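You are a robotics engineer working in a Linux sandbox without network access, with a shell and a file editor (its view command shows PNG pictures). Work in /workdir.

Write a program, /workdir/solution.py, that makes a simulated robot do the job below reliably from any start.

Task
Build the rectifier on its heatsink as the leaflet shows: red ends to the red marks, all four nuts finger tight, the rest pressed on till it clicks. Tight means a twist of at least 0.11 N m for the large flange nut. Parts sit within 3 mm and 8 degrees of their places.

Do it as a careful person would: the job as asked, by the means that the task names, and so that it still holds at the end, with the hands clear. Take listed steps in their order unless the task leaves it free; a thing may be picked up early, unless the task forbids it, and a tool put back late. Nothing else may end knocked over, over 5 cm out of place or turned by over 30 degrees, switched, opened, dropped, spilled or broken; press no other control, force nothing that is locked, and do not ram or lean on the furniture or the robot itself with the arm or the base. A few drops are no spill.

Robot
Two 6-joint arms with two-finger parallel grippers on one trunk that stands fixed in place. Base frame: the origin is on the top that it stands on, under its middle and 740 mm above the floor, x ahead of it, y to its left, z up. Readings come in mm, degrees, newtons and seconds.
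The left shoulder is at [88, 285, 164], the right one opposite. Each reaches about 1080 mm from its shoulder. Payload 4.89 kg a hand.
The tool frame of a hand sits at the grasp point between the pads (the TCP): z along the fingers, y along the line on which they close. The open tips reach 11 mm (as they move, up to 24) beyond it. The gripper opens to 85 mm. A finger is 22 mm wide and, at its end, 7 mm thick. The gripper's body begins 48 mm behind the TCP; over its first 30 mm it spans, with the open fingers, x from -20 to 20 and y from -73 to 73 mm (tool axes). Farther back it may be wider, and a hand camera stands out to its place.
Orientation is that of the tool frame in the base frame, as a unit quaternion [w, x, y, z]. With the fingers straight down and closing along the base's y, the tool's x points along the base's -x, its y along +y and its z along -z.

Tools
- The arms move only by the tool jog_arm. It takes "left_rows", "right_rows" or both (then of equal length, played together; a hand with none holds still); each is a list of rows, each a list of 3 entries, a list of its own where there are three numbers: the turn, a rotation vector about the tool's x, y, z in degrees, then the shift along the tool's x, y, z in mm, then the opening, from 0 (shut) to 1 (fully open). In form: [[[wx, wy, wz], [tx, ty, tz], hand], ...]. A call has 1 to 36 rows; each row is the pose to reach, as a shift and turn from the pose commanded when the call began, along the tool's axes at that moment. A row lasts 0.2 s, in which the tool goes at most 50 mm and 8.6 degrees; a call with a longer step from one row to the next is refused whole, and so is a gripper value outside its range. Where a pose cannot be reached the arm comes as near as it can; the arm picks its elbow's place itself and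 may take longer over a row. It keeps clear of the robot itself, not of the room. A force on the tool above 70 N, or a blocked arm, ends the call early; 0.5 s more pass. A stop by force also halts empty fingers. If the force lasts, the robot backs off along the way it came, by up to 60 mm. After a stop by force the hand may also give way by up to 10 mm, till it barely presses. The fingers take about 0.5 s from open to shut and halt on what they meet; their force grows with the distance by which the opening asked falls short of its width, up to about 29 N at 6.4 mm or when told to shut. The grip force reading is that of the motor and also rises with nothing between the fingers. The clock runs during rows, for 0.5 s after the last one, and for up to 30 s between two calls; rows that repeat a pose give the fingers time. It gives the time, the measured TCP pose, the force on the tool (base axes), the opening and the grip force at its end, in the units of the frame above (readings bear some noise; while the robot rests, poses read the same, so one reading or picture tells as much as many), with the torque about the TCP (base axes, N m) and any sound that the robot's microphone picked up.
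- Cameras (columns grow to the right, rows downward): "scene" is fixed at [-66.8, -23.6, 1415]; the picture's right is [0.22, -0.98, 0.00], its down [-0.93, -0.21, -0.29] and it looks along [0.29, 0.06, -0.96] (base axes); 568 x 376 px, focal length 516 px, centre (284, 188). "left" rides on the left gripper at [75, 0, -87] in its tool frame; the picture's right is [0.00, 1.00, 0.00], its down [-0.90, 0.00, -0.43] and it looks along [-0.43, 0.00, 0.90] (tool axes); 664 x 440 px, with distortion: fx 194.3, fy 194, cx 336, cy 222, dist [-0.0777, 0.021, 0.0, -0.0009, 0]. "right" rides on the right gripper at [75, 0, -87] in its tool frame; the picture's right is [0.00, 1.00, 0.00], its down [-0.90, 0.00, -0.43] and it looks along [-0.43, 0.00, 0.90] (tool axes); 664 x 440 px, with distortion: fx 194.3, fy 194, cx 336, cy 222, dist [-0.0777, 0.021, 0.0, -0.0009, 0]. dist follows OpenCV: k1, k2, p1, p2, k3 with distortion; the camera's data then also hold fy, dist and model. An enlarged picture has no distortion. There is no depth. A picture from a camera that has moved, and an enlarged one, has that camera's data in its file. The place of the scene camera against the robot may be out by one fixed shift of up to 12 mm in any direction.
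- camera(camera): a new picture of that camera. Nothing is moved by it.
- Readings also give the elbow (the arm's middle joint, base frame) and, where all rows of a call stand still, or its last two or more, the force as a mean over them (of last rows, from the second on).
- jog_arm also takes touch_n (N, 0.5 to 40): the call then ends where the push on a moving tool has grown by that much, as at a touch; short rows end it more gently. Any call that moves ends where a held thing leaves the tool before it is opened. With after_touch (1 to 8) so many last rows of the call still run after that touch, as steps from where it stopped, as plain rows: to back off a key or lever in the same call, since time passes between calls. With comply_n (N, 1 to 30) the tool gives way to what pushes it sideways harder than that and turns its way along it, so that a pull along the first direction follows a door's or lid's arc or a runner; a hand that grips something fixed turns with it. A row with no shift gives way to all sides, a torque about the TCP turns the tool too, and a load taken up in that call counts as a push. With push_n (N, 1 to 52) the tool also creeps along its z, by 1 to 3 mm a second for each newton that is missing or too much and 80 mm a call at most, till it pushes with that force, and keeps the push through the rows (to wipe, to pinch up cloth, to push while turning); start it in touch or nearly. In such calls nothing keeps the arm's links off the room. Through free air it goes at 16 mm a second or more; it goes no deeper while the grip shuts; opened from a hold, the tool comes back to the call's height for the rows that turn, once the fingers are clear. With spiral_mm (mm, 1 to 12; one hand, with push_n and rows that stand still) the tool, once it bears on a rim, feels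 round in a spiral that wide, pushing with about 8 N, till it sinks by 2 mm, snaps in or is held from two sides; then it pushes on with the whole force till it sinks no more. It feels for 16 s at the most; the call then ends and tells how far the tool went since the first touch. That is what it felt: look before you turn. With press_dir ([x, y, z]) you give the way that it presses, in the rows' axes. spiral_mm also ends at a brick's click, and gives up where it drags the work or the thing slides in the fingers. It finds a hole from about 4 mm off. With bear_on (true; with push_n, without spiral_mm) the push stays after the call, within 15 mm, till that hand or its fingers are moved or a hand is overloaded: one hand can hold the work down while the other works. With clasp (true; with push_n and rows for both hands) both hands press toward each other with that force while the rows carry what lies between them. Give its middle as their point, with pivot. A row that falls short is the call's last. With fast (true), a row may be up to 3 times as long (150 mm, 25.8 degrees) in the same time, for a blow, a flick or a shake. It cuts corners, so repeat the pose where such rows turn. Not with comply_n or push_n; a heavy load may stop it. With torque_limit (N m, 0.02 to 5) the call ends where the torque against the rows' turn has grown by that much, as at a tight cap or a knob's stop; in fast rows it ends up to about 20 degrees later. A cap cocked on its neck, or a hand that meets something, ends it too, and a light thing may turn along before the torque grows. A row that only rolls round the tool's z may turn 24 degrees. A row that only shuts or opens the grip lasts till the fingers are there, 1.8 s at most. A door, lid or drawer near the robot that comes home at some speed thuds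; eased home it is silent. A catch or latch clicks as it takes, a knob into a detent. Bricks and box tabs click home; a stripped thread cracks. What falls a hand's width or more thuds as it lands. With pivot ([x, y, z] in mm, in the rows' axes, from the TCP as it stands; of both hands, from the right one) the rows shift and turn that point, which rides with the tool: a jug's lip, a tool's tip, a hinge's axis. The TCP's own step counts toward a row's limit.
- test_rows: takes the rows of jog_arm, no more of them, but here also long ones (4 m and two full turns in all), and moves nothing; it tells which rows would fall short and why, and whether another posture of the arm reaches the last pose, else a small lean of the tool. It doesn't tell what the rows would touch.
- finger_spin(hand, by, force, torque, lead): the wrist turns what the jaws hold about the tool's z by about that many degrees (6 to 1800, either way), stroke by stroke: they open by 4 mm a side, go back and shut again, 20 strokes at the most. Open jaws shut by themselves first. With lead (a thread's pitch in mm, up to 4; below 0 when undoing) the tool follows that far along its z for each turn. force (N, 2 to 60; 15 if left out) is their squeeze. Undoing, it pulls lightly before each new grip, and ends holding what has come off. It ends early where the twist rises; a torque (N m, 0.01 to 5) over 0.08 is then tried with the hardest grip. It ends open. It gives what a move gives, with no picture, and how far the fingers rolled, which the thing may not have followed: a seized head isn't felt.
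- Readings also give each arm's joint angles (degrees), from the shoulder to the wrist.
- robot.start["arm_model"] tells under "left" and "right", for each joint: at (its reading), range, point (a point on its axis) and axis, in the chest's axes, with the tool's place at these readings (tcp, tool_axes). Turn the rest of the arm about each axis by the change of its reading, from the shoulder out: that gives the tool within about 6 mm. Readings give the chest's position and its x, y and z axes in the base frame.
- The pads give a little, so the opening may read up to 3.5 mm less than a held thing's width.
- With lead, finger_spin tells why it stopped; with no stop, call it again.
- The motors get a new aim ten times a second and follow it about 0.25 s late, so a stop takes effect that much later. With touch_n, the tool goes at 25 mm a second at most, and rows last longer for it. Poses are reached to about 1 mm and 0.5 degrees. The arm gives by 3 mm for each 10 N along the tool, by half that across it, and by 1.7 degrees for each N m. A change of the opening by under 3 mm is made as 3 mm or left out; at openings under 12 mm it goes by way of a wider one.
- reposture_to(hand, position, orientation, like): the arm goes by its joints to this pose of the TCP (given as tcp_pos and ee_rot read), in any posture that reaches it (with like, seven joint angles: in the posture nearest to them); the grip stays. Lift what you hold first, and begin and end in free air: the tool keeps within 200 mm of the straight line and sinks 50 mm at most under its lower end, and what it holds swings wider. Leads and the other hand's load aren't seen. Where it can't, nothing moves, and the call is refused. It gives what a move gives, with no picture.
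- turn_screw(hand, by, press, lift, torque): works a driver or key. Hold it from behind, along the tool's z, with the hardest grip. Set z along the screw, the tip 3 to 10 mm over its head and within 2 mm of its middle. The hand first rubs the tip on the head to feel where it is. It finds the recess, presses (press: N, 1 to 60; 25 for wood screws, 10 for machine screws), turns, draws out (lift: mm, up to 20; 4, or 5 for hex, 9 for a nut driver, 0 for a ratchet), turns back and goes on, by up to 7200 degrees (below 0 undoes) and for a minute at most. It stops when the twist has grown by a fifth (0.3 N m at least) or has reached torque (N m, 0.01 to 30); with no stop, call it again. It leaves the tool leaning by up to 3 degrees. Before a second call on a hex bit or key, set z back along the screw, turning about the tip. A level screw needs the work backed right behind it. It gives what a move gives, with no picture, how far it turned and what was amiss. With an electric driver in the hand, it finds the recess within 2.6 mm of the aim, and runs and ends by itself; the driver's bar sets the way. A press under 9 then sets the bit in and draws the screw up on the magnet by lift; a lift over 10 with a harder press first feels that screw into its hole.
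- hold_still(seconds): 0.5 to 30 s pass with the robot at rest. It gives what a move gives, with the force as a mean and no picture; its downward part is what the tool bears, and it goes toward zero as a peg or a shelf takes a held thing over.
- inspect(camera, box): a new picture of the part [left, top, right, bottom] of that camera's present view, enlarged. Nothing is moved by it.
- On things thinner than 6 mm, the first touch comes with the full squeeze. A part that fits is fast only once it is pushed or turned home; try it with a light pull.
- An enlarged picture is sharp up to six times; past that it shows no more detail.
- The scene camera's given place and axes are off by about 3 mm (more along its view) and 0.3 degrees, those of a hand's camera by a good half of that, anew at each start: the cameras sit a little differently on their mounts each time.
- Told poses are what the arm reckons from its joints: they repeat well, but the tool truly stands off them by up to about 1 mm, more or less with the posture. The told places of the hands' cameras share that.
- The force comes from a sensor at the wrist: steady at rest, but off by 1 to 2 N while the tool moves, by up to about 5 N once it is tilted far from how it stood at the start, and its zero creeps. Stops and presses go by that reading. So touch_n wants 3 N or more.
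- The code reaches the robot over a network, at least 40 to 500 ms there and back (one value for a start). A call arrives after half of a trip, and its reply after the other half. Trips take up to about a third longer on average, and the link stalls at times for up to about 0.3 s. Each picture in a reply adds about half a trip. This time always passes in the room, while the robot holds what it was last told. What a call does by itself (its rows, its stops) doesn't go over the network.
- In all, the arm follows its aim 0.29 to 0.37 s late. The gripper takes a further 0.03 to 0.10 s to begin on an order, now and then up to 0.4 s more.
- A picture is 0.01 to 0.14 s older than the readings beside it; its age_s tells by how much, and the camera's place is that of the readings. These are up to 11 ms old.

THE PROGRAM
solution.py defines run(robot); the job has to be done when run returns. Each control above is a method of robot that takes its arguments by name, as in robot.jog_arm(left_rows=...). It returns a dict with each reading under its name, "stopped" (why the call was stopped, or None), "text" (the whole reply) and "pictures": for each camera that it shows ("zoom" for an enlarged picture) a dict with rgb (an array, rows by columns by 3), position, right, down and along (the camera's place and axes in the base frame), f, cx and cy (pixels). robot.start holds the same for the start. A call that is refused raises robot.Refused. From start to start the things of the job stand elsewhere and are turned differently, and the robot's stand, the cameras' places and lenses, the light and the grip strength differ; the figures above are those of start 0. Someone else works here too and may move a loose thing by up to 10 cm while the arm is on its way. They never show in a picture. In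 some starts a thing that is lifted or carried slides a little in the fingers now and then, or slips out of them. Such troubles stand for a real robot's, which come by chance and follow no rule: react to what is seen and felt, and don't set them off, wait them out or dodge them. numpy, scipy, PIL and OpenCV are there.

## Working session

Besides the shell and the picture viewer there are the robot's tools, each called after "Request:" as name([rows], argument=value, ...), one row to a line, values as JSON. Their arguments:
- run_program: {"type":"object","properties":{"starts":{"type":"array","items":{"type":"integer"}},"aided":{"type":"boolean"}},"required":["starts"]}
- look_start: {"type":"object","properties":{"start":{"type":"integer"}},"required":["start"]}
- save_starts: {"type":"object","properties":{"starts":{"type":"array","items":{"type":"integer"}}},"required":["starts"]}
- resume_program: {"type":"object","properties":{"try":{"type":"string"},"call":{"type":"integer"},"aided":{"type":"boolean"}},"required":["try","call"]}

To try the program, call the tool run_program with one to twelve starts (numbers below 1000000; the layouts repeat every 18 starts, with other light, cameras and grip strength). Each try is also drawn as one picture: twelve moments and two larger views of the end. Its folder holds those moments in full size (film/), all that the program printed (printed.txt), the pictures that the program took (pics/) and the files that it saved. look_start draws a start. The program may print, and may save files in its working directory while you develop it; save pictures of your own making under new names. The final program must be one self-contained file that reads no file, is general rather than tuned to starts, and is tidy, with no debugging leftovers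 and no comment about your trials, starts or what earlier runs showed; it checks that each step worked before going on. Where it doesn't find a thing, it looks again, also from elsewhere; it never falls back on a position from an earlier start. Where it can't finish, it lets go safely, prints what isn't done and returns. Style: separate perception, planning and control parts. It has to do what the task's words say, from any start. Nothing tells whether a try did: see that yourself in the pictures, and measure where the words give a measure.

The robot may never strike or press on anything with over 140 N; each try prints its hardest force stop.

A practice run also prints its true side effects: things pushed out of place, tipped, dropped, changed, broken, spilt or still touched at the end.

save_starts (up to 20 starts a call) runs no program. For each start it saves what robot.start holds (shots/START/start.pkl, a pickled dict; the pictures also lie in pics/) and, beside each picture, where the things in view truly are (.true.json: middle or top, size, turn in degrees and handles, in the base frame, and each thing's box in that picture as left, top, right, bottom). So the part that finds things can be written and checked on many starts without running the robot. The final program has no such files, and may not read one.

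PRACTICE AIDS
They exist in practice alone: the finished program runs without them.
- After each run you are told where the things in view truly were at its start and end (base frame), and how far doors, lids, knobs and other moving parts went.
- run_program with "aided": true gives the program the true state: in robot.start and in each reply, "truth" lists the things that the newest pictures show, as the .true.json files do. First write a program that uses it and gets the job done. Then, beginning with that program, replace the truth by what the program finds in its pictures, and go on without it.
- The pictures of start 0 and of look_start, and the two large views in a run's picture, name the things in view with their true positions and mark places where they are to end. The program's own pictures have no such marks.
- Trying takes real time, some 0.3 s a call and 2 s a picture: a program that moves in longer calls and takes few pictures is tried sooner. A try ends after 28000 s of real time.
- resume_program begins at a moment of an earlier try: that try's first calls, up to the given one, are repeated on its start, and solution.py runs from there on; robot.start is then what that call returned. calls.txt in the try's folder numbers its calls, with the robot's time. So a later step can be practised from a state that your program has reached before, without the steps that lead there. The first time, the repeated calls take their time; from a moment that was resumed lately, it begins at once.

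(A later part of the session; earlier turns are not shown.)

```bash
cd /workdir && cat src/20_view.py src/22_fit.py src/24_plan.py src/27_measure.py src/28_bench.py
```

```text
# ======================================================================================
# Perception: pictures, colours and the fitting of shapes
# ======================================================================================

class View:
    """One picture and its camera. `mount` corrects the told place of the camera."""

    def __init__(self, picture, mount=None, tool=None, opening=None):
        self.rgb = np.ascontiguousarray(picture["rgb"])
        self.height, self.width = self.rgb.shape[:2]
        axes = np.array([picture["right"], picture["down"], picture["along"]], float).T
        self.told = pose(picture["position"], Rotation.from_matrix(axes).as_matrix())
        self.mount = np.eye(4) if mount is None else mount
        self.focal = np.array([picture["f"], picture.get("fy", picture["f"])], float)
        self.centre = np.array([picture["cx"], picture["cy"]], float) - 0.5
        self.distortion = picture.get("dist")
        self.tool, self.opening = tool, opening
        self.smooth = cv2.GaussianBlur(self.rgb.astype(np.float32), (0, 0), 0.8)

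    @property
    def camera(self):
        return self.told @ self.mount

    @property
    def eye(self):
        return self.camera[:3, 3]

    def project(self, points):
        local = apply(inverse(self.camera), points)
        flat = local[..., :2] / np.maximum(local[..., 2:], 1.0)
        if self.distortion is not None:
            flat = distort(flat, self.distortion)
        return flat * self.focal + self.centre

    def ray(self, pixels):
        flat = (np.asarray(pixels, float) - self.centre) / self.focal
        if self.distortion is not None:
            seen = flat.copy()
            for _ in range(12):
                flat = flat + 0.7 * (seen - distort(flat, self.distortion))
        return np.concatenate([flat, np.ones_like(flat[..., :1])], -1) @ self.camera[:3, :3].T

    def on_level(self, pixels, z):
        """The points at height z that show at these pixels."""
        ray = self.ray(pixels)
        return self.eye + ray * (z - self.eye[2]) / np.minimum(ray[..., 2:], -1e-6)

    def contains(self, pixels, margin=0):
        return ((pixels >= margin) & (pixels <= np.array([self.width, self.height]) - 1 - margin)).all(-1)

    def scale(self, point):
        """Pixels per mm at a point."""
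        return self.focal[0] / max(apply(inverse(self.camera), point)[2], 1.0)


def distort(flat, coefficients):
    k1, k2, p1, p2, k3 = coefficients
    x, y = flat[..., 0], flat[..., 1]
    r2 = np.minimum(x * x + y * y, 9.0)
    gain = 1 + r2 * (k1 + r2 * (k2 + r2 * k3))
    return np.stack([x * gain + 2 * p1 * x * y + p2 * (r2 + 2 * x * x),
                     y * gain + p1 * (r2 + 2 * y * y) + 2 * p2 * x * y], -1)


def lookup(image, pixels):
    """Bilinear values of an image at pixels of shape (rows, columns, 2)."""
    return cv2.remap(image, pixels.astype(np.float32), None, cv2.INTER_LINEAR,
                     borderMode=cv2.BORDER_REPLICATE)


class EdgeMatch:
    """The edges of a shape at a pose, paired with the nearest edges of one picture."""

    def __init__(self, view, shape, where, reach, covers=()):
        self.view = view
        index = shape.visible(apply(inverse(where), view.eye))
        points = apply(where, shape.points[index])
        pixels = view.project(points)
        keep = view.contains(pixels, 3)
        for cover, cover_pose in covers:
            back = inverse(cover_pose)
            keep[keep] = ~cover.hides(apply(back, points[keep]), apply(back, view.eye))
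        self.index, self.points, pixels = index[keep], points[keep], pixels[keep]
        self.count = len(self.index)
        self.offset = self.strength = np.zeros(0)
        self.normals = self.targets = np.zeros((0, 2))
        if not self.count:
            return
        ahead = view.project(self.points + 0.2 * shape.tangents[self.index] @ where[:3, :3].T)
        along = unit(ahead - pixels)
        self.normals = np.c_[-along[:, 1], along[:, 0]]
        self.offset, self.strength = self._search(pixels, along, reach)
        self.targets = pixels + self.offset[:, None] * self.normals

    def _search(self, pixels, along, reach):
        steps = np.arange(-math.ceil(reach) - 2, math.ceil(reach) + 3)
        line = pixels[:, None] + steps[:, None] * self.normals[:, None]
        profile = np.mean([lookup(self.view.smooth, line + k * along[:, None])
                           for k in (-2, 0, 2)], 0)
        slope = np.linalg.norm(profile[:, 2:] - profile[:, :-2], axis=2)
        level = profile.mean(2)
        before, peak, after = slope[:, :-2], slope[:, 1:-1], slope[:, 2:]
        contrast = peak / (level[:, 2:-2] + 40.0)
        steps = steps[2:-2]
        merit = (np.sqrt(np.minimum(contrast, 0.25)) * ((peak >= before) & (peak > after))
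                 * (contrast > 0.03) * np.exp(-0.5 * (steps / (0.6 * reach + 0.5)) ** 2))
        rows, best = np.arange(len(pixels)), merit.argmax(1)
        before, peak, after = before[rows, best], peak[rows, best], after[rows, best]
        fine = 0.5 * (after - before) / np.maximum(2 * peak - before - after, 1e-6)
        strength = np.clip(contrast[rows, best] / 0.15, 0, 1) * (merit[rows, best] > 0)
        return steps[best] + np.clip(fine, -0.5, 0.5), strength

    def weights(self, reach):
        return self.strength * np.clip(1 - (self.offset / (1.2 * reach)) ** 2, 0, 1) ** 2

    def gradients(self):
        """How each pixel moves along its normal as its point moves in the camera's frame."""
        local = apply(inverse(self.view.camera), self.points)
        depth = local[:, 2:]
        sideways = self.normals * self.view.focal / depth
        return local, np.c_[sideways, -(sideways * local[:, :2] / depth).sum(1)]

    def pose_jacobian(self, pivot):
        push = self.gradients()[1] @ self.view.camera[:3, :3].T
        return np.c_[push, np.radians(np.cross(self.points - pivot, push))]

    def mount_jacobian(self):
        local, push = self.gradients()
        return -np.c_[push, np.radians(np.cross(local, push))]


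def nudged(where, step, pivot):
    """A pose shifted by step[:3] and turned by step[3:] about the pivot."""
    rotation = turn(step[3:])
    return pose(pivot + step[:3] + rotation @ (where[:3, 3] - pivot), rotation @ where[:3, :3])


EDGE_WEIGHT = 0.15
FINE_REACHES = (8, 6, 4, 3, 2, 2)


class Fit:
    """A fitted pose, with the share of the shape's visible edges that the pictures bear out."""

    def __init__(self, where, matches):
        self.pose = where
        self.count = sum(match.count for match in matches)
        good = sum(((np.abs(m.offset) < 1.2) & (m.strength > 0.2)).sum() for m in matches)
        self.share = good / max(self.count, 1)


def spread(shifts, turns, axes=np.eye(3)):
    """Information matrix of a pose known to within these shifts and turns along the axes."""
    both = np.kron(np.eye(2), axes)
    return both @ np.diag(1 / np.square(np.r_[shifts, turns])) @ both.T


def fit_pose(views, shape, start, information, reaches=FINE_REACHES, covers=None, prior=None):
    """Moves a shape till its edges lie on those of the pictures. `information` tells how well
    `prior` (or the start) is known; `covers` gives for a view what may hide the shape."""
    where, prior = start, start if prior is None else prior
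    for reach in (*reaches, None):
        matches = [EdgeMatch(view, shape, where, reach or 2, covers(view) if covers else ())
                   for view in views]
        pivot = apply(where, shape.middle)
        error = np.r_[pivot - apply(prior, shape.middle), turn_vector(where[:3, :3] @ prior[:3, :3].T)]
        normal, pull = information.copy(), -information @ error
        for match in matches:
            if match.count:
                jacobian = match.pose_jacobian(pivot)
                weights = match.weights(reach or 2) * EDGE_WEIGHT / max(1, (reach or 2) / 3) ** 2
                normal += jacobian.T @ (jacobian * weights[:, None])
                pull += jacobian.T @ (weights * match.offset)
        if reach is None:
            return Fit(where, matches)
        where = nudged(where, np.linalg.solve(normal, pull), pivot)


def fit_mount(view):
    """How the camera truly sits on its hand, from a picture of the hand's own pads: the shift
    and turn, and the share of the pads' edges that bear it out."""
    pads, fits = pads_shape(view.opening), []
    known = np.diag(1 / np.square([2.5] * 3 + [0.1] * 3))
    for down, right in itertools.product((0, -2.5, 2.5), (0, -1.2, 1.2, -2.4, 2.4, -3.6, 3.6)):
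        mount = np.array([right, down, 0, 0, 0, 0], float)
        for reach in (20, 14, 9, 6, 4, 3, 2, 2):
            view.mount = pose(mount[:3], turn(mount[3:]))
            match = EdgeMatch(view, pads, view.tool, reach)
            jacobian = match.mount_jacobian()
            weights = match.weights(reach) * EDGE_WEIGHT / max(1, reach / 3) ** 2
            mount = mount + np.linalg.solve(known + jacobian.T @ (jacobian * weights[:, None]),
                                            jacobian.T @ (weights * match.offset) - known @ mount)
        fits.append((mount, Fit(view.tool, [match]).share))
        if fits[-1][1] > 0.8:
            break
    return max(fits, key=lambda fit: fit[1])


def reaches_for(view, point, distance):
    """Falling widths of search, in pixels, that find edges up to a distance in mm away."""
    widest = max(distance * view.scale(point), 4.0)
    return (*np.geomspace(widest, 2, math.ceil(math.log(widest / 2, 1.45)) + 1), 2)


def hand_cover(view):
    """The gripper that carries a view's camera, as something that hides what lies behind."""
    if view.tool is None:
        return []
    return [(fingers_shape(round(view.opening)), view.tool)]


@functools.lru_cache(maxsize=None)
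def fingers_shape(width):
    solids = hand_shape(width).solids
    return Shape(solids[:1] + solids[3:], spacing=50.0)


class PlanView(View):
    """Pictures taken from one place, joined into one that looks straight down on a part of the
    bench. The first picture takes in all the others and sets their brightness."""

    def __init__(self, views, low, high, pixel_size):
        first = views[0]
        columns, rows = np.ceil((np.asarray(high) - low) / pixel_size).astype(int)
        super().__init__({"rgb": np.zeros((rows, columns, 3), np.float32), "position": first.eye,
                          "right": X, "down": -Y, "along": -Z, "f": first.eye[2] / pixel_size,
                          "cx": (first.eye[0] - low[0]) / pixel_size,
                          "cy": (high[1] - first.eye[1]) / pixel_size},
                         tool=first.tool, opening=first.opening)
        self.pixel_size = pixel_size
        coarse = self.on_level(8.0 * pixel_grid(columns // 8 + 2, rows // 8 + 2), 0.0)
        fine = pixel_grid(columns, rows) / 8
        total = np.zeros((rows, columns), np.float32)
        for view in views:
            pixels = lookup(view.project(coarse).astype(np.float32), fine)
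            colours = lookup(view.rgb.astype(np.float32), pixels)
            inside = np.minimum(pixels, np.float32([view.width - 1, view.height - 1]) - pixels)
            weight = np.clip(np.minimum(inside[..., 0], inside[..., 1]) / 12, 0, 1)
            samples = colours[::6, ::6]
            if view is first:
                reference, weight = samples, weight * 1e-3
            else:
                usable = ((weight[::6, ::6] > 0) & (np.minimum(samples, reference).min(2) > 35)
                          & (np.maximum(samples, reference).max(2) < 240))
                if usable.any():
                    colours = colours * np.median(reference[usable] / samples[usable], 0)
            self.rgb += colours * weight[..., None]
            total += weight
        self.rgb /= np.maximum(total, 1e-9)[..., None]
        self.smooth = cv2.GaussianBlur(self.rgb, (0, 0), 0.8)
        self.seen = total > 0


def pixel_grid(columns, rows):
    return np.dstack(np.meshgrid(np.arange(columns, dtype=np.float32), np.arange(rows, dtype=np.float32)))


def fill(image, pixels, value):
    """Paints the convex outline of some pixels."""
    corners = cv2.convexHull(np.round(np.clip(pixels, -2e4, 2e4) * 8).astype(np.int32))
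    cv2.fillConvexPoly(image, corners, value, shift=3)


def bench_colour(rgb, usable):
    """The colour of the bare bench at every pixel, shadows and all."""
    small = cv2.resize(rgb, None, fx=0.125, fy=0.125, interpolation=cv2.INTER_AREA)
    usable = cv2.resize(usable.astype(np.float32), small.shape[1::-1], interpolation=cv2.INTER_AREA) > 0.9
    logs = np.log(small + 4)
    tint = logs - logs.mean(2, keepdims=True)
    usable &= (np.abs(tint).max(2) < 0.25) & (small.min(2) > 25) & (small.max(2) < 250)
    if not usable.any():
        return np.full_like(rgb, 128)
    samples = np.c_[tint[usable] / 0.025, logs[usable].mean(1) / 0.25]
    tried = samples[::len(samples) // 60 + 1]
    centre = tried[np.argmax((np.linalg.norm(tried[:, None] - samples, axis=2) < 1).sum(1))]
    usable &= np.linalg.norm(tint / 0.025 - centre[:3], axis=2) < 2.6
    field = np.broadcast_to(np.median(logs[usable], 0), logs.shape)
    for blur, tolerance in ((14, 0.7), (6, 0.3), (3, 0.14)):
        weight = (usable & (np.abs((logs - field).mean(2)) < tolerance)).astype(np.float32)
        field = field + (cv2.GaussianBlur((logs - field) * weight[..., None], (0, 0), blur)
                         / (cv2.GaussianBlur(weight, (0, 0), blur)[..., None] + 0.02))
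    return cv2.resize(np.exp(field) - 4, rgb.shape[1::-1], interpolation=cv2.INTER_LINEAR)


def examine(view, thing, spheres, fixtures, tumbled):
    """The part that a close picture shows where a thing is expected, or None."""
    kind = thing.kind
    corners = view.on_level(view.project(thing.hull), 0.0)[:, :2]
    plan = PlanView([view], corners.min(0) - 30, corners.max(0) + 30,
                    max(0.2, (np.ptp(corners, axis=0).max() + 60) / 460))
    finder = Finder(plan, spheres, fixtures)
    found = [finder.refine(kind, thing.pose), *finder.parts([kind], tumbled, thing.level)]
    near = [other for other in found if np.linalg.norm(other.middle - thing.middle) < kind.shape.radius + 15]
    best = max(near, key=lambda other: other.quality + 0.04 * (other.pose[2, 2] > 0.9))
    return best if best.quality > LEAST_FIND + 0.05 else None


def fit_lying(view, thing):
    """The fit of a part whose pose on the bench is nearly known."""
    propped = thing.kind.unsteady
    information = spread((1.5, 1.5, 1.0 if propped else 0.3),
                         (*[1.0 if propped else 0.2] * 2, 2.0 if thing.kind.period else 0.01))
    return fit_pose([view], thing.kind.shape, thing.pose, information,
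                    reaches_for(view, thing.middle, 2.5), hand_cover)


def fit_held(view, kind, held):
    """The fit of a part between the fingers. It may have slid or turned in the plane of the pads."""
    expected, axes = view.tool @ held, view.tool[:3, :3]
    pivot = apply(view.tool, Z * 18)
    reaches = reaches_for(view, pivot, 2.0)
    steady = fit_pose([view], kind.shape, expected, spread((0.8, 0.5, 0.6), (0.5, 0.7, 0.5), axes),
                      reaches, hand_cover)
    if steady.share > 0.7:
        return steady
    loose = spread((3, 0.5, 3), (1, 8, 0.7), axes)
    slid = [fit_pose([view], kind.shape, nudged(expected, np.r_[axes @ (x, 0, z), axes[:, 1] * angle], pivot),
                     loose, reaches, hand_cover)
            for x in (0, -4, 4) for z in (0, 4, 9) for angle in (0, -12, 12)]
    best = max(slid, key=lambda fit: fit.share)
    return best if best.share > steady.share + 0.1 else steady


def fit_work(view, done, heatsink, covers, distance):
    """The fit of the heatsink with the parts on it, known to within a distance."""
    return fit_pose([view], assembly_shape(done), heatsink,
                    spread((distance / 2, distance / 2, 0.4), (0.1, 0.1, distance / 6)),
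                    reaches_for(view, heatsink[:3, 3], distance), lambda view: hand_cover(view) + covers)


def fit_placed(view, kind, place, others):
    """The fit of a part that should sit in its place."""
    yaw = {0: 0.01, 60: 20.0}.get(kind.period, 1.5)
    starts = [place @ pose(rotation=turn(Z * angle)) for angle in ((0, 20, 40) if kind is NUT else (0,))]
    return max((fit_pose([view], kind.shape, start, spread((0.8, 0.8, 1.5), (1, 1, yaw)),
                         reaches_for(view, place[:3, 3], 2.5), lambda view: hand_cover(view) + others)
                for start in starts), key=lambda fit: fit.share)


class Bench:
    """What is known of the work place: the heatsink, the leaflet, the loose things, how many
    steps are done, and how often each cell of the bench has been looked at."""

    def __init__(self, heatsink):
        self.origin = self.heatsink = heatsink
        self.leaflet_finder, self.leaflet = LeafletFinder(heatsink), None
        self.loose, self.refuted, self.tumbled, self.done = [], [], set(), 0
        self.mishaps = []
        x, y = np.meshgrid(np.arange(-600, 521, 20.0), np.arange(-360, 401, 20.0))
        outside = (np.abs(x) > 112) | (np.abs(y) > 82)
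        self.cells = apply(heatsink, np.c_[x[outside], y[outside], np.full(outside.sum(), -HEATSINK_TOP)])
        self.odds = np.where((np.abs(x + 10) < 450) & (y > -300) & (y < 240), 1.0, 0.05)[outside]
        self.looks = np.zeros(len(self.cells))

    @property
    def outline(self):
        """The part of the bench that belongs to this job."""
        return apply(self.origin, np.c_[oblong(1260, 790, -115, 25), np.full(4, -HEATSINK_TOP)])

    def place(self, step):
        return self.heatsink @ step.place

    def fitted(self):
        return [(step.kind.shape, self.place(step)) for step in STEPS[:self.done]]

    def fixtures(self):
        """The things that stay where they are, as (shape, pose)."""
        leaflet = [] if self.leaflet is None else [(LEAFLET, self.leaflet)]
        return [(HEATSINK_BODY, self.heatsink), *self.fitted(), *leaflet]

    def left(self, kind):
        """How many things of a kind are still loose."""
        return kind.count - sum(step.kind is kind for step in STEPS[:self.done])

    def known(self, kind):
        """The likeliest finds of a kind, no more than there can be."""
        things = sorted((thing for thing in self.loose if thing.kind is kind), key=lambda t: -t.quality)
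        return things[:self.left(kind)]

    def obstacles(self, but=None):
        return self.fixtures() + [(kind.shape, thing.pose) for kind in KINDS
                                  for thing in self.known(kind) if thing is not but]

    def add(self, thing):
        """Takes in a find, unless a better one stands in the same spot."""
        thing.quality -= 0.1 * sum(kind is thing.kind and np.linalg.norm(spot - thing.middle) < 15
                                   for kind, spot in self.refuted)
        rivals = [other for other in self.loose if np.linalg.norm((other.middle - thing.middle)[:2])
                  < (0.4 * thing.kind.shape.radius + 8 if other.kind.colour == thing.kind.colour else 9)
                  and (other.kind is LINK_REST) == (thing.kind is LINK_REST)]
        if all(thing.quality > other.quality - 0.03 for other in rivals):
            self.loose = [other for other in self.loose if other not in rivals] + [thing]

    def remove(self, thing):
        """A thing has left its spot, so what it hid has not been seen."""
        self.loose.remove(thing)
        under = apply(inverse(thing.pose), self.cells) - thing.kind.shape.middle
        self.looks[(np.abs(under) < (thing.kind.shape.high - thing.kind.shape.low) / 2 + 12).all(1)] = 0

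    def suspect(self, spot, radius):
        """Something may have turned up near a spot."""
        near = np.linalg.norm(self.cells[:, :2] - spot[:2], axis=1) < radius
        self.looks[near] = -1

    def mishaps_near(self, side, tool):
        """How often an arm has already failed at about this pose."""
        return sum(side == other and max(np.divide(gap(tool, there), (12, 12))) < 1
                   for other, there in self.mishaps)

    def wanted(self):
        """How much is to be gained from a look at each cell."""
        return self.odds * 0.12 ** self.looks
```

```bash
cd /workdir && cat src/26_find.py src/36_lookout.py
```

```text
def ramp(value, zero, one):
    return np.clip((value - zero) / (one - zero), 0, 1)


def colour_maps(rgb, bench):
    """For each colour of the parts, how well every pixel agrees with it (0 to 1)."""
    red, green, blue = cv2.split(np.log((rgb + 4) / (bench + 4)).astype(np.float32))
    light = np.maximum(np.maximum(red, green), blue)
    tint, hue = cv2.cartToPolar(red - green, blue - green, angleInDegrees=True)

    def hued(middle, width, least):
        return ramp(np.abs(wrap(hue - middle)), width + 3, width - 3) * ramp(tint, 0.6 * least, 1.2 * least)

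    pale = ramp(tint, 0.24, 0.14)
    maps = {"red": hued(5, 24, 0.28), "yellow": hued(-90, 13, 0.5), "blue": hued(140, 28, 0.34),
            "wood": hued(-63, 12, 0.22), "white": pale * ramp(light, 0.12, 0.3),
            "black": ramp(tint, 0.4, 0.25) * ramp(light, -0.2, -0.55),
            "thing": ramp(np.hypot(tint / 0.06, light / 0.2), 0.7, 1.3)}
    glare = (np.maximum(0.5 * ramp(light, 0.35, 0.55), 0.8 * ramp(rgb[..., 0], 225, 245))
             * (1 - np.maximum(maps["red"], maps["yellow"])))
    maps["copper"] = np.maximum(hued(-38, 16, 0.26), glare)
    maps["brass"] = np.maximum(hued(-66, 14, 0.18), glare)
    maps["steel"] = np.maximum(hued(145, 35, 0.085) * ramp(tint, 0.55, 0.4), 0.8 * maps["white"])
    maps["hole"] = np.maximum(ramp(light, -0.15, -0.45), 0.4 * maps["steel"])
    return maps


class Thing:
    """A part of some kind at a pose. `quality` tells how well the pictures bore it out."""

    def __init__(self, kind, where, quality=1.0):
        self.kind, self.pose, self.quality = kind, where, quality

    @property
    def middle(self):
        return apply(self.pose, self.kind.shape.middle)

    @property
    def hull(self):
        return apply(self.pose, self.kind.shape.hull)

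    @property
    def level(self):
        """The height of what it lies on."""
        lowest = self.hull[:, 2].min()
        return lowest if lowest > 10 else 0.0


def resting(kind, up, yaw, spot):
    """The pose of a part that lies with one direction up, its middle straight over a spot."""
    axis = np.cross(up, Z)
    tip_over = turn((unit(axis) if axis.any() else X) * angle_between(up, Z))
    rotation = turn(Z * yaw) @ tip_over
    middle = rotation @ kind.shape.middle
    return pose(spot - [middle[0], middle[1], (kind.shape.hull @ rotation[2]).min()], rotation)


def stencils(shape, where, project, size):
    """How a shape looks from above: a mask for each of its colours, and one for all of it."""
    patches = [(apply(where, solid.points), solid.colour) for solid in shape.solids]
    patches.sort(key=lambda patch: round(patch[0][:, 2].mean()))
    patches += [(apply(where, mark.points), mark.colour) for mark in shape.marks
                if mark.colour and where[2, :3] @ mark.normal > 0.7]
    colours = list({colour for _, colour in patches})
    labels = np.zeros(size, np.uint8)
    for points, colour in patches:
        fill(labels, project(points), 1 + colours.index(colour))
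    return {colour: labels == 1 + k for k, colour in enumerate(colours) if colour}, labels > 0


CLEAR_FIND, LEAST_FIND = 0.75, 0.5


class Finder:
    """Finds the parts in a plan view. `free` is where they are still looked for."""

    def __init__(self, plan, spheres, fixtures=()):
        self.plan = plan
        hidden = (~plan.seen).astype(np.uint8)
        for *centre, radius in spheres[spheres[:, 2] + spheres[:, 3] < plan.eye[2] - 30]:
            sight = unit(centre - plan.eye)
            across = unit(np.cross(sight, Y))
            rim = circle(radius, sides=12) @ np.array([across, np.cross(sight, across)])
            fill(hidden, plan.project(centre + rim), 1)
        for shape, where in hand_cover(plan):
            for solid in shape.solids:
                fill(hidden, plan.project(apply(where, solid.points)), 1)
        self.open = hidden == 0
        self.free = self.open.copy()
        for shape, where in fixtures:
            self.block_out(shape, where, 3.0)
        self.maps = colour_maps(plan.smooth, bench_colour(plan.smooth, self.free))

    def block_out(self, shape, where, margin=2.0):
        mask = np.zeros(self.free.shape, np.uint8)
        for solid in shape.solids:
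            fill(mask, self.plan.project(apply(where, solid.points)), 1)
        size = 2 * round(margin / self.plan.pixel_size) + 1
        self.free &= cv2.dilate(mask, np.ones((size, size), np.uint8)) == 0

    def keep_to(self, outline):
        mask = np.zeros(self.free.shape, np.uint8)
        fill(mask, self.plan.project(outline), 1)
        self.free &= mask > 0

    def shows(self, points, mask=None):
        """Which of the points lie in the part of the picture that is open to view."""
        pixels = self.plan.project(points)
        mask = self.open if mask is None else mask
        inside = self.plan.contains(pixels) & (points[..., 2] < self.plan.eye[2])
        column, row = np.where(inside[..., None], pixels, 0).round().astype(int).transpose(-1, *range(pixels.ndim - 1))
        return inside & mask[row, column]

    def blobs(self, colour, usable, least_width=0):
        """Areas (mm^2), middles, half sizes and masks of the patches of a colour, largest first."""
        mask = ((self.maps[colour] > 0.55) & usable).astype(np.uint8)
        mask = cv2.morphologyEx(mask, cv2.MORPH_CLOSE, np.ones((3, 3), np.uint8))
        size = round(least_width / self.plan.pixel_size / 2) * 2 + 1
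        mask = cv2.morphologyEx(mask, cv2.MORPH_OPEN, np.ones((size, size), np.uint8))
        _, labels, stats, _ = cv2.connectedComponentsWithStats(mask)
        for k in 1 + np.argsort(-stats[1:, 4]):
            yield (stats[k, 4] * self.plan.pixel_size ** 2, stats[k, :2] + stats[k, 2:4] // 2,
                   stats[k, 2:4].max() / 2, lambda k=k: labels == k)

    def heatsink(self):
        """The heatsink's fit, by its two red marks, or None."""
        marks = [self.plan.on_level(middle, HEATSINK_TOP) for area, middle, *_
                 in self.blobs("red", self.open) if 110 < area < 420]
        fits = []
        for a, b in itertools.permutations(marks, 2):
            if abs(np.linalg.norm(b - a) - 72) < 6:
                start = pose((a + b) / 2, turn(Z * heading(b - a))) @ pose((0, 57, 0))
                fits.append(fit_pose([self.plan], HEATSINK, start, spread((4, 4, 0.5), (0.1, 0.1, 3)),
                                     covers=hand_cover))
        best = max(fits, key=lambda fit: fit.share, default=None)
        return best if best and best.share > 0.45 and best.count > 200 else None

    def parts(self, kinds=KINDS, tumbled=(), level=0.0):
        """The parts of these kinds that lie at about a level. Those of a tumbled kind may lie
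        any way up. Clear finds come first, doubtful ones share out what is left."""
        found, doubtful = [], []
        for colour, rivals in itertools.groupby(kinds, lambda kind: kind.colour):
            rivals, untried = list(rivals), np.ones_like(self.free)
            lies = [(kind, up) for kind in rivals for up in kind.ups
                    if up is Z or kind in tumbled or kind.unsteady]
            for _ in range(12):
                blobs = self.blobs(colour, self.free & untried, rivals[0].least_width)
                area, middle, half, mask = next(blobs, (0,) * 4)
                if area < rivals[0].least_area:
                    break
                thing = self.identify(lies, middle, half, level)
                if thing and thing.quality > CLEAR_FIND:
                    found.append(thing)
                    self.block_out(thing.kind.shape, thing.pose)
                else:
                    doubtful += [thing] if thing else []
                    untried &= ~mask()
        for thing in sorted(doubtful, key=lambda thing: -thing.quality * thing.kind.shape.radius ** 0.1):
            if self.agreement(thing.kind, thing.pose) > 0.3:
                found.append(thing)
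                self.block_out(thing.kind.shape, thing.pose)
        return found

    def _evidence(self, colour, middle, half):
        """A cut-out round a pixel: 1 for the colour, -1 against it, 0 where that isn't known."""
        cut = [cv2.remap(image, pixel_grid(2 * half, 2 * half) + np.float32(middle - half), None,
                         cv2.INTER_NEAREST) for image in (self.maps[colour], self.free.view(np.uint8))]
        return (2 * cut[0] - 1) * cut[1]

    def identify(self, lies, middle, half, level):
        """The part that best explains a patch round a pixel, given as (kind, up) what it may be."""
        radius = lies[0][0].shape.radius / self.plan.pixel_size
        if half > 3 * radius:
            return None
        things = [self.refine(kind, where) for kind, where in self._guesses(lies, middle, half, level)]
        best = max(things, key=lambda thing: thing.quality + 0.06 * (thing.pose[2, 2] > 0.9))
        return best if best.quality > LEAST_FIND else None

    def _guesses(self, lies, middle, half, level):
        """The few resting poses that explain the colours round a pixel best."""
        radius = lies[0][0].shape.radius / self.plan.pixel_size
        step = max(1, round(radius / 22))
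        size = round(1.25 * radius / step) + 3
        play = round(min(half, radius) * 0.6 / step) + 3
        reach = size + play

        @functools.lru_cache(maxsize=None)
        def evidence(colour):
            return cv2.resize(self._evidence(colour, middle, reach * step), (2 * reach, 2 * reach),
                              interpolation=cv2.INTER_AREA)

        guesses = []
        for kind, up in lies:
            height = level + apply(resting(kind, up, 0, np.zeros(3)), kind.shape.middle)[2]
            spot = np.r_[self.plan.on_level(middle, height)[:2], level]
            span = (kind.period or 1) if abs(up[2]) > 0.99 else 360
            for yaw in np.arange(0, span, min(15, 400 / kind.shape.radius)):
                masks, whole = stencils(kind.shape, resting(kind, up, yaw, spot),
                                        lambda p: (self.plan.project(p) - middle + 0.5) / step + size - 0.5,
                                        (2 * size, 2 * size))
                masks = {colour: mask.astype(np.float32) for colour, mask in masks.items()}
                score = sum(cv2.matchTemplate(evidence(colour), mask, cv2.TM_CCORR)
                            for colour, mask in masks.items())
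                _, gain, _, corner = cv2.minMaxLoc(score)
                pixel = middle + (np.array(corner) - play) * step
                spot_there = np.r_[self.plan.on_level(pixel, height)[:2], level]
                guesses.append((gain, kind, tuple(up), yaw, spot_there))
        guesses.sort(key=lambda guess: -guess[0])
        chosen = []
        for gain, kind, up, yaw, spot in guesses:
            period = (kind.period or 1) if abs(up[2]) > 0.99 else 360
            if (gain >= guesses[0][0] - 0.3 * abs(guesses[0][0]) and len(chosen) < 6
                    and not any(kind is k and up == u and abs(wrap(yaw - y, period)) < 25
                                for k, u, y, _ in chosen)):
                chosen.append((kind, up, yaw, spot))
        return [(kind, resting(kind, np.array(up), yaw, spot)) for kind, up, yaw, spot in chosen]

    def refine(self, kind, start):
        """The part fitted near a pose: lying flat, or else propped on something."""
        reach = min(12.0, max(4.0, kind.shape.radius / 9 / self.plan.pixel_size))
        reaches = (reach, 0.7 * reach, *FINE_REACHES[2:])
        flat = fit_pose([self.plan], kind.shape, start, spread((4, 4, 0.3), (0.3, 0.3, 8)), reaches, hand_cover)
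        fits = [(flat.share, flat)]
        if kind.shape.radius > 40:
            free = fit_pose([self.plan], kind.shape, flat.pose, spread((8, 8, 8), (8, 8, 8)), reaches, hand_cover)
            fits.append((free.share - 0.06, free))
        share, fit = max(fits, key=lambda pair: pair[0])
        return Thing(kind, fit.pose, math.sqrt(max(share, 0) * self.agreement(kind, fit.pose)))

    def agreement(self, kind, where):
        """How well the colours on and round a part agree with a pose of it (0 to 1)."""
        middle = self.plan.project(apply(where, kind.shape.middle)).round()
        half = round(1.4 * kind.shape.radius / self.plan.pixel_size) + 8
        masks, whole = stencils(kind.shape, where, lambda p: self.plan.project(p) - middle + half,
                                (2 * half, 2 * half))
        evidence = {colour: self._evidence(colour, middle, half) for colour in {*masks, kind.colour}}
        known = evidence[kind.colour] != 0
        if not whole.any() or known[whole].mean() < 0.6:
            return 0.0
        shares = [(mask.sum() ** 0.5, 0.5 + 0.5 * evidence[colour][mask].mean())
                  for colour, mask in masks.items() if mask.any()]
        weights, shares = np.array(shares).T
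        inside = np.exp(np.average(np.log(0.1 + 0.9 * shares), weights=weights))
        distance = cv2.distanceTransform((~whole).view(np.uint8), cv2.DIST_L2, 3) * self.plan.pixel_size
        around = np.maximum(evidence[kind.colour][(distance > 1.5) & (distance < 5)], 0).mean()
        return float(np.clip(inside - (0.5 if kind.colour == "black" else 1.2) * around, 0, 1))


class LeafletFinder:
    """Gathers, picture by picture, where the lower edge of the leaflet behind the heatsink runs."""

    def __init__(self, heatsink):
        self.frames = [heatsink @ pose((0, distance, -HEATSINK_TOP), turn(Z * yaw))
                       for yaw in range(-9, 10) for distance in range(140, 270, 3)]
        self.along = np.arange(-380, 381, 5.0)
        self.votes = np.zeros((len(self.frames), len(self.along)))

    def add(self, finder):
        line = self.along[:, None] * X
        sides = []
        for offsets in ((3, 7, 14), (-3, -7, -14)):
            points = [np.array([apply(frame, line + Y * offset) for frame in self.frames]) for offset in offsets]
            sides.append((np.mean([lookup(finder.maps["thing"], finder.plan.project(p)) for p in points], 0),
                          finder.shows(points[-1])))
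        (behind, open_behind), (before, open_before) = sides
        self.votes += (behind - before - 0.35) * open_behind * open_before

    def best(self):
        """The pose of the middle of that edge, or None while too little of it was seen."""
        sums = cv2.boxFilter(self.votes, -1, (round(LEAFLET_WIDTH / 5) + 1, 1), normalize=False,
                             borderType=cv2.BORDER_CONSTANT) - np.abs(self.along) / 1000
        row, column = np.unravel_index(sums.argmax(), sums.shape)
        return self.frames[row] @ pose(self.along[column] * X) if sums.max() > 8 else None


LOOKOUT_HEIGHT = 390.0
TILE = 280.0


def in_sight(view, spheres, covers, points):
    """Which points on the bench show from above in a hand camera's whole picture."""
    lengths = np.linalg.norm(points - view.eye, axis=1)
    seen = view.contains(view.project(points), 12) & (view.eye[2] - points[:, 2] > 0.68 * lengths)
    centres, radii = spheres[:, :3] - view.eye, spheres[:, 3:] + 12
    below = centres[:, 2] < -60
    along = centres[below] @ unit(points[seen] - view.eye).T
    seen[seen] = ((centres[below] ** 2).sum(1)[:, None] - along ** 2 > radii[below] ** 2).all(0)
    for shape, where in covers:
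        back = inverse(where)
        seen[seen] = ~shape.hides(apply(back, points[seen]), apply(back, view.eye))
    return seen


def best_lookout(planner, lenses, used):
    """The side and tool pose from which most is seen of what is still wanted.
    `lenses` gives for a side the function that predicts its picture."""
    bench, options = planner.bench, []
    wanted = bench.wanted()
    chosen = wanted > 0.01 * wanted.max()
    covers = [(HEATSINK_BODY, bench.heatsink)] + ([] if bench.leaflet is None else [(LEAFLET, bench.leaflet)])
    for side, x, y, yaw in itertools.product(lenses, (-150, -40, 70), range(-360, 481, 120), (0, 90, -90, 180)):
        tool = pose((*(bench.heatsink[:2, 3] + (x, y)), LOOKOUT_HEIGHT), pointing_down(yaw))
        linkage = planner.linkages[side]
        space, posture = Space(linkage, planner.room, planner.parked[side, 0]), linkage.posture(tool)
        if space.clearance(posture) < TRAVEL_MARGIN or any(max(gap(tool, old)) < 20 for old in used):
            continue
        seen = in_sight(lenses[side](tool), np.vstack([MAST, space.other, *linkage.spheres(posture)[:3]]),
                        [(fingers_shape(round(FULL_OPENING)), tool), *covers], bench.cells[chosen])
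        worth = (1.0 if side == planner.active else 0.8) * (1 - abs(yaw) / 1200)
        options.append((worth * wanted[chosen][seen].sum(), side, tool))
    return max(options, key=lambda option: option[0])[1:]


def tiles_over(points, weights):
    """The corners of the squares that take in most of the weighted points."""
    order = np.argsort(-weights)
    chosen = points[order[:np.searchsorted(np.cumsum(weights[order]), 0.95 * weights.sum()) + 1], :2]
    low, high = chosen.min(0) - 40, chosen.max(0) + 40
    counts = np.ceil((high - low) / TILE).astype(int)
    size = (high - low) / counts
    return low, high, [np.c_[oblong(*size, *(low + size * np.add(index, 0.5))), np.zeros(4)]
                       for index in np.ndindex(*counts)]
```

```bash
cd /workdir && cat src/32_space.py src/34_moves.py
```

```text
TRAVEL_MARGIN = 18.0
LINK_MARGIN, CAMERA_MARGIN, LOAD_MARGIN = 27.0, 7.0, -10.0
CLUTTER_TOP = 50.0
PARKING = [np.array([swing, 150, 760, 0, 0, 0], float) for swing in (75, 120, 20, -30)]


class Room:
    """What the arms keep clear of: walls (outward normal, offset) and boxes (pose, low, high).
    The `work` is a box that the hands go near only when they have something to do there."""

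    def __init__(self, walls, boxes, work):
        self.normals = np.array([normal for normal, _ in walls], float)
        self.offsets = np.array([offset for _, offset in walls], float)
        self.boxes, self.work = [self._box(*box) for box in boxes], self._box(*work)

    @staticmethod
    def _box(frame, low, high):
        return inverse(frame), np.add(low, high) / 2, np.subtract(high, low) / 2

    @staticmethod
    def _box_gap(box, spheres):
        back, middle, half = box
        beyond = np.abs(apply(back, spheres[:, :3]) - middle) - half
        return (np.linalg.norm(np.maximum(beyond, 0), axis=1) + np.minimum(beyond.max(1), 0)
                - spheres[:, 3]).min()

    def clearance(self, spheres):
        walls = (self.offsets - spheres[:, :3] @ self.normals.T - spheres[:, 3:]).min()
        return min(walls, *(self._box_gap(box, spheres) for box in self.boxes))

    def headroom(self, spheres):
        """The gap to the work and to whatever may lie on the bench."""
        return min(self._box_gap(self.work, spheres), (spheres[:, 2] - spheres[:, 3]).min() - CLUTTER_TOP)


def unknown_room():
    """The space that is free wherever the heatsink may stand."""
    return Room([(X, 540), (Y, 650), (-Y, 650)], [(np.eye(4), (-600, 200, -700), (-185, 900, 310))],
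                (np.eye(4), (380, -900, 0), (900, 900, 270)))


def known_room(bench):
    """The walls, a cabinet, the neighbour's things and the leaflet, as they stand to the heatsink."""
    x, y = bench.origin[:2, 3]
    leaflet, half = bench.leaflet, LEAFLET_WIDTH / 2 + 6
    if leaflet is None:
        leaflet, half = bench.origin @ pose((0, 165, -HEATSINK_TOP)), half + 80
    top = max([HEATSINK.high[2]] + [step.place[2, 3] + step.kind.shape.high[2] for step in STEPS[:bench.done]])
    return Room([(X, x + 430), (Y, y + 760)],
                [(pose((x, y, 0)), (-900, 280, -700), (-505, 800, 230)),
                 (pose((x, y, 0)), (100, -1200, 0), (430, -560, 270)),
                 (leaflet @ pose(rotation=turn(X * -30)), (-half, 0, 0), (half, 120, 310))],
                (bench.heatsink, (-106, -75, -HEATSINK_TOP), (106, 75, top)))


def load_spheres(shape, held):
    """Spheres that enclose a shape held at a pose in the tool's frame."""
    size = shape.high - shape.low
    longest, count = size.argmax(), math.ceil(size.max() / 18)
    centres = np.tile(shape.middle, (count, 1))
    centres[:, longest] = shape.low[longest] + size[longest] * (np.arange(count) + 0.5) / count
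    size[longest] /= count
    return np.c_[apply(held, centres), np.full(count, np.linalg.norm(size) / 2)]


class Space:
    """The free space of one arm, given the room, the other arm's spheres and what it carries
    (spheres in the tool's frame)."""

    def __init__(self, linkage, room, other, load=None):
        self.linkage, self.room, self.other = linkage, room, other
        load = np.zeros((0, 4)) if load is None else load
        self.carried = np.vstack([HAND_BEADS, FINGER_BEADS, load])
        self.margins = np.repeat([CAMERA_MARGIN, LINK_MARGIN, LOAD_MARGIN],
                                 [1, len(self.carried) - len(load) - 1, len(load)])

    def _hand(self, tool):
        return np.c_[apply(tool, self.carried[:, :3]), self.carried[:, 3]]

    def gaps(self, posture, travelling=True):
        """The gaps of a posture to the room, the mast, the arms' links and the things below.
        At work, the hand and its load may come near the room and these things."""
        if not self.linkage.allows(posture):
            return np.full(5, -np.inf)
        upper, fore, wrist, _ = self.linkage.spheres(posture)
        hand = self._hand(self.linkage.tool(posture))
        outer = np.vstack([upper[5:], fore, wrist])
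        shy = np.vstack([outer, hand]) if travelling else outer
        own = min(sphere_gap(wrist, upper) - LINK_MARGIN, sphere_gap(hand, upper, self.margins),
                  sphere_gap(hand, fore) + 10)
        return np.array([self.room.clearance(shy), sphere_gap(np.vstack([outer, hand]), MAST), own,
                         min(sphere_gap(outer, self.other) - LINK_MARGIN,
                             sphere_gap(hand, self.other, self.margins)),
                         self.room.headroom(shy)])

    def clearance(self, posture, travelling=True):
        return self.gaps(posture, travelling).min()

    def hover(self, tool, way, least):
        """The pose from which the tool goes in: back along a way till it is free to travel."""
        for distance in np.arange(least, 240, 6.0):
            raised = shifted(tool, way * distance)
            there = self._hand(raised)
            if min(self.room.headroom(there), self.room.clearance(there)) > 4:
                break
        return raised

    def steps(self, start, goal, length=42.0, angle=7.5):
        """Postures from start to goal, close enough together to be rows."""
        shares = np.linspace(0, 1, 9)[:, None]
        tools = [self.linkage.tool(p) for p in start + shares * (goal - start)]
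        longest = np.max([gap(a, b) for a, b in zip(tools, tools[1:])], 0) * 8
        count = max(1, math.ceil(max(longest[0] / length, longest[1] / angle,
                                     abs(goal[0] - start[0]) / 9)))
        return start + np.arange(1, count + 1)[:, None] / count * (goal - start)

    def path(self, start, goal):
        """Postures that lead from start to goal with room to spare, or None."""
        needed = np.minimum(TRAVEL_MARGIN, np.minimum(self.gaps(start), self.gaps(goal)) - 2)
        if not np.isfinite(needed).all():
            return None
        for vias in self._detours(start, goal):
            if all((self.gaps(via) >= needed).all() for via in vias):
                corners = [start, *vias, goal]
                postures = np.vstack([self.steps(a, b) for a, b in zip(corners, corners[1:])])
                order = np.argsort(np.arange(len(postures)) % 4, kind="stable")
                if all((self.gaps(p) >= needed).all() for p in postures[order]):
                    return postures
        return None

    @staticmethod
    def _detours(start, goal):
        def raised(posture, height):
            return np.r_[posture[:2], max(posture[2], height), posture[3:]]

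        yield []
        top = max(start[2], goal[2])
        for rise in (0, 40, 90, 160):
            yield [raised(start, top + rise), raised(goal, top + rise)]
        chance = np.random.default_rng(0)
        for attempt in range(400):
            ends = [start, goal] if attempt % 2 else [start + chance.random() * (goal - start)]
            scatter = np.array([12, 90, 70, 10, 10, 0]) * (0.5 + attempt % 160 / 80)
            vias = [end + scatter * chance.normal(size=6) + [0, 0, 40, 0, 0, 0] for end in ends]
            if attempt % 4 == 1:
                vias[0][5], vias[1][5] = start[5], goal[5]
                vias.insert(1, np.r_[vias[0][:5], goal[5]] if attempt % 8 == 1
                            else np.r_[vias[1][:5], start[5]])
            yield vias


GREATEST_LEAN = 52.0
LEAST_ROOM, LEAST_GAP = 6.0, 2.0
SPIN_ROLLS = (0, 50, 100, 150)


class Hold:
    """A way to hold a part: the tool's pose in the part's frame."""

    def __init__(self, kind, grip, tool, cost=0.0):
        self.kind, self.grip, self.tool, self.cost = kind, grip, tool, cost
        self.load = load_spheres(kind.shape, inverse(tool))
        self.tips = apply(tool, [(x, y * (grip.width / 2 + 12), tip_reach(grip.width) - back)
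                                 for x, back in PAD_CORNERS for y in (-1, 1)])

    def clears_level(self, where):
        """Whether the finger tips stay above the level that the part rests on."""
        return apply(where, self.tips)[:, 2].min() > apply(where, self.kind.shape.hull)[:, 2].min() + 1.8


PAD_CORNERS = ((-11, 3.4), (-8.4, 0), (8.4, 0), (11, 3.4))


def grip_rotation(grip, sign, slant):
    """The tool's orientation in a part's frame, slanted about the closing line from -z."""
    closing = sign * grip.axis
    return np.array([np.cross(closing, -Z), closing, -Z]).T @ turn(Y * slant)


@functools.lru_cache(maxsize=None)
def holds(kind, grip, sign, slant):
    """The holds of one orientation in which the pads cover enough and nothing else touches."""
    rotation, found = grip_rotation(grip, sign, slant), []
    across, _, along = ((grip.patch - grip.middle) @ rotation).T
    hand = hand_shape(math.ceil(grip.width + 1))
    for shift in (0, -4, 4, -8, 8):
        for depth in along.max() + 0.05 - np.arange(0, 16, 1.5):
            cover = np.mean((np.abs(across - shift) < 10.5) & (along < depth))
            tool = pose(grip.middle + rotation @ (shift, 0, depth - tip_reach(grip.width)), rotation)
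            if cover > 0.28 and shape_gap(hand, tool, kind.shape, np.eye(4), 1.0) > 0:
                found.append(Hold(kind, grip, tool, 3 * (1 - cover) + abs(shift) / 8))
    return sorted(found, key=lambda hold: hold.cost)


class Move:
    """One arm takes a thing in a hold and brings it to a goal, while the other is parked."""

    def __init__(self, side, parking, hold, opening, goal, cost, final):
        self.side, self.parking, self.hold, self.opening = side, parking, hold, opening
        self.goal, self.cost, self.final = goal, cost, final


class Planner:
    """Chooses arms, holds and spots. `active` is the side that is out, `posture` its posture."""

    def __init__(self, bench, linkages, active, posture):
        self.bench, self.linkages, self.active, self.posture = bench, linkages, active, posture
        self.room = known_room(bench)
        self.parked = {(side, k): np.vstack(linkages[other_side(side)].spheres(parking))
                       for side in linkages for k, parking in enumerate(PARKING)}

    def direct(self, thing, step):
        """The move that takes a thing straight to its place, or None."""
        return self._best_move(thing, self._places(step), step)

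    def relay(self, thing, step):
        """A move that sets a thing down, upright if it can, where it is easier to take."""
        move, lie = None, angle_between(thing.pose[2, :3], Z)
        for up in sorted(thing.kind.ups, key=lambda up: -up[2]):
            if move is None and angle_between(up, Z) < lie + 30:
                move = self._best_move(thing, self._spots(thing, up), None, step if up is Z else None)
        return move

    def clear_away(self, thing):
        """A neighbour of a thing that can't be taken, and a move that takes it out of the way."""
        neighbours = [(shape_gap(thing.kind.shape, thing.pose, kind.shape, other.pose, 60), other)
                      for kind in KINDS if kind.grips for other in self.bench.known(kind) if other is not thing]
        for distance, other in sorted(neighbours, key=lambda pair: pair[0]):
            move = distance < 60 and self._best_move(other, self._spots(other, Z), None)
            if move:
                return other, move
        return None, None

    def unload(self, side, parking, hold, where):
        """A pose on the bench at which a part that is held at a pose can be let go, or None."""
        ups = sorted(hold.kind.ups, key=lambda up: -up @ where[2, :3])
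        goals = self._spots(Thing(hold.kind, where), ups[0], 0)
        obstacles = self.bench.obstacles()
        goals.sort(key=lambda goal: goal[0] + gap(goal[1], where)[1] / 40)
        return next((goal for _, goal in goals
                     if self._station(side, parking, hold, goal, obstacles)[0] < math.inf), None)

    def press_pose(self, side, parking, step, opening):
        """The best pose in which the finger tips bear on a fitted part, or None."""
        grip = Grip(X, opening, (0, 0, 0), 0, 0)
        options = []
        for yaw in range(0, 360, 180 if step.kind is SENSOR else 90):
            tool = pose((0, 0, step.press + tip_reach(opening)), pointing_down(yaw + 90))
            cost, _ = self._station(side, parking, Hold(step.kind, grip, tool), self.bench.place(step),
                                    self.bench.obstacles(), (0,))
            options.append((cost, yaw, self.bench.place(step) @ tool))
        cost, _, tool = min(options)
        return tool if cost < math.inf else None

    def _places(self, step):
        """The poses that the part may have in its place."""
        period = 30 if step.kind.round else step.kind.period
        return [(0.0, self.bench.place(step) @ pose(rotation=turn(Z * yaw))) for yaw in range(0, 360, period)]

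    def _spots(self, thing, up, least_way=60):
        """Free poses on the bench, each with a cost: best in the middle and not far away."""
        bench, shape, spots = self.bench, thing.kind.shape, []
        cells = bench.cells[(bench.looks > 0) & (bench.odds == 1)]
        way = np.linalg.norm(cells[:, :2] - thing.middle[:2], axis=1)
        costs = np.linalg.norm((cells[:, :2] - (350, 0)) / (60, 150), axis=1) + way / 200
        taken = np.vstack([apply(where, other.points)[::5, :2] for other, where in bench.obstacles(thing)])
        for k in np.argsort(costs):
            if (way[k] >= least_way and all(np.linalg.norm(cells[k] - spot) > 60 for _, spot in spots)
                    and np.linalg.norm(taken - cells[k, :2], axis=1).min() > shape.radius * 0.8 + 30
                    and not self._under_leaflet(cells[k])):
                spots.append((costs[k], cells[k]))
            if len(spots) == 6:
                break
        return [(cost, resting(thing.kind, up, yaw, spot)) for cost, spot in spots for yaw in range(0, 360, 45)]

    def _under_leaflet(self, point):
        return self.room.clearance(np.r_[point + 30 * Z, 0][None]) < 30

    def _best_move(self, thing, goals, step, next_step=None):
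        """The cheapest move of a thing to one of the goals (cost, pose). With a step, the goals
        are its places; with a next step, that has to be possible from the goal."""
        obstacles, best = self.bench.obstacles(thing), None
        take = functools.lru_cache(maxsize=None)(
            lambda side, parking, hold: self._station(side, parking, hold, thing.pose, obstacles))
        follows = functools.lru_cache(maxsize=None)(
            lambda number: self._follows(thing, goals[number][1], next_step))
        options = self._options(thing, goals, step)
        for parking in range(len(PARKING)):
            for least, side, orientation, number in options:
                if best and least > best.cost - 0.2 or not best and follows.cache_info().misses > 5:
                    break
                goal = goals[number][1]
                for hold in self._usable(holds(*orientation), thing.pose, goal, step):
                    cost, opening = take(side, parking, hold)
                    cost += least + hold.cost
                    if cost < (best.cost if best else math.inf):
                        cost += self._station(side, parking, hold, goal, obstacles, (10, 6), step)[0]
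                    if cost < (best.cost if best else math.inf) and (not next_step or follows(number)):
                        best = Move(side, parking, hold, opening, goal, cost, step is not None)
            if best:
                break
        return best

    def _follows(self, thing, where, step):
        there, thing.pose = thing.pose, where
        move = self._best_move(thing, self._places(step), step)
        thing.pose = there
        return move is not None

    @staticmethod
    def _usable(candidates, start, goal, step):
        """The best hold of each sideways shift that keeps the tips off what the part rests on."""
        best = {}
        for hold in candidates:
            shift = round((hold.tool[:3, 3] - hold.grip.middle) @ hold.tool[:3, 0])
            if shift not in best and hold.clears_level(start) and hold.clears_level(goal):
                best[shift] = hold
        return [hold for shift, hold in best.items() if not (shift and step and step.kind.round)]

    def _options(self, thing, goals, step):
        """(least cost, side, orientation of the hold, number of the goal), cheapest first."""
        kind, options = thing.kind, []
        for (rank, grip), sign in itertools.product(enumerate(kind.grips), (1, -1)):
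            for slant in (0,) if step else range(-180, 180, 15):
                rotation = grip_rotation(grip, sign, slant)
                orientation = (kind, grip, sign, slant)
                starts = self._rough_costs(thing.pose, grip, rotation, True)
                for number, (cost, goal) in enumerate(goals if starts else ()):
                    ends = self._rough_costs(goal, grip, rotation, False)
                    options += [(cost + starts[side] + ends[side] + (0 if kind.round else rank),
                                 side, orientation, number) for side in starts if side in ends]
        return sorted(options, key=lambda option: option[0])

    def _rough_costs(self, where, grip, rotation, first):
        """For the arms that can reach a grip: the cost of leaning, of rolling and of getting there."""
        rotation = where[:3, :3] @ rotation
        lean = math.degrees(math.acos(min(1.0, -rotation[2, 2])))
        if lean > GREATEST_LEAN or abs(rotation[2, 1]) > 0.55:
            return {}
        tool = pose(apply(where, grip.middle) - 18 * rotation[:, 2], rotation)
        costs = {}
        for side, linkage in self.linkages.items():
            posture = linkage.posture(tool)
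            if linkage.allows(posture):
                costs[side] = lean / 8 + (posture[5] / 130) ** 2
                if first:
                    costs[side] += abs(posture[5] - self.posture[5]) / 150 if side == self.active else 2.0
                    costs[side] += 3 * max(0.0, -rotation[2, 0])
        return costs

    def _station(self, side, parking, hold, where, obstacles, plays=(16, 11, 7), step=None):
        """The cost of taking or leaving a part at a pose (inf where that can't be done), and the
        opening to do it with: the part's width and the greatest play that there is room for."""
        tool, linkage = where @ hold.tool, self.linkages[side]
        empty = Space(linkage, self.room, self.parked[side, parking])
        loaded = Space(linkage, self.room, self.parked[side, parking], hold.load)
        posture = linkage.posture(tool)
        room = empty.clearance(posture, False)
        if room > LEAST_ROOM:
            room = min(room, empty.clearance(linkage.posture(empty.hover(tool, -tool[:3, 2], 60)), False),
                       loaded.clearance(linkage.posture(loaded.hover(tool, Z, 40)), False))
        mishaps = self.bench.mishaps_near(side, tool)
        if room <= LEAST_ROOM or mishaps > 1:
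            return math.inf, None
        cost = 5 * ramp(room, 22, LEAST_ROOM) ** 2 + 5 * mishaps
        if step and step.fastening == "screw":
            sweep = min(empty.clearance(np.r_[posture[:5], roll * linkage.mirror[1]], False) for roll in SPIN_ROLLS)
            cost += 12 * ramp(sweep, 20, -10)
        options = [(math.inf, None)]
        for rank, play in enumerate(plays):
            opening = min(FULL_OPENING, round(hold.grip.width + play))
            hand = hand_shape(opening)
            nearest = min(apply(tool, hand.hull)[:, 2].min() + 6,
                          *(shape_gap(hand, tool, shape, there, 7.0) for shape, there in obstacles))
            if nearest > LEAST_GAP:
                options.append((cost + 0.7 * rank + 4 * ramp(nearest, 6, LEAST_GAP) * (not step), opening))
            if nearest > (LEAST_GAP if step else 6):
                break
        return min(options)


def other_side(side):
    return "left" if side == "right" else "right"
```

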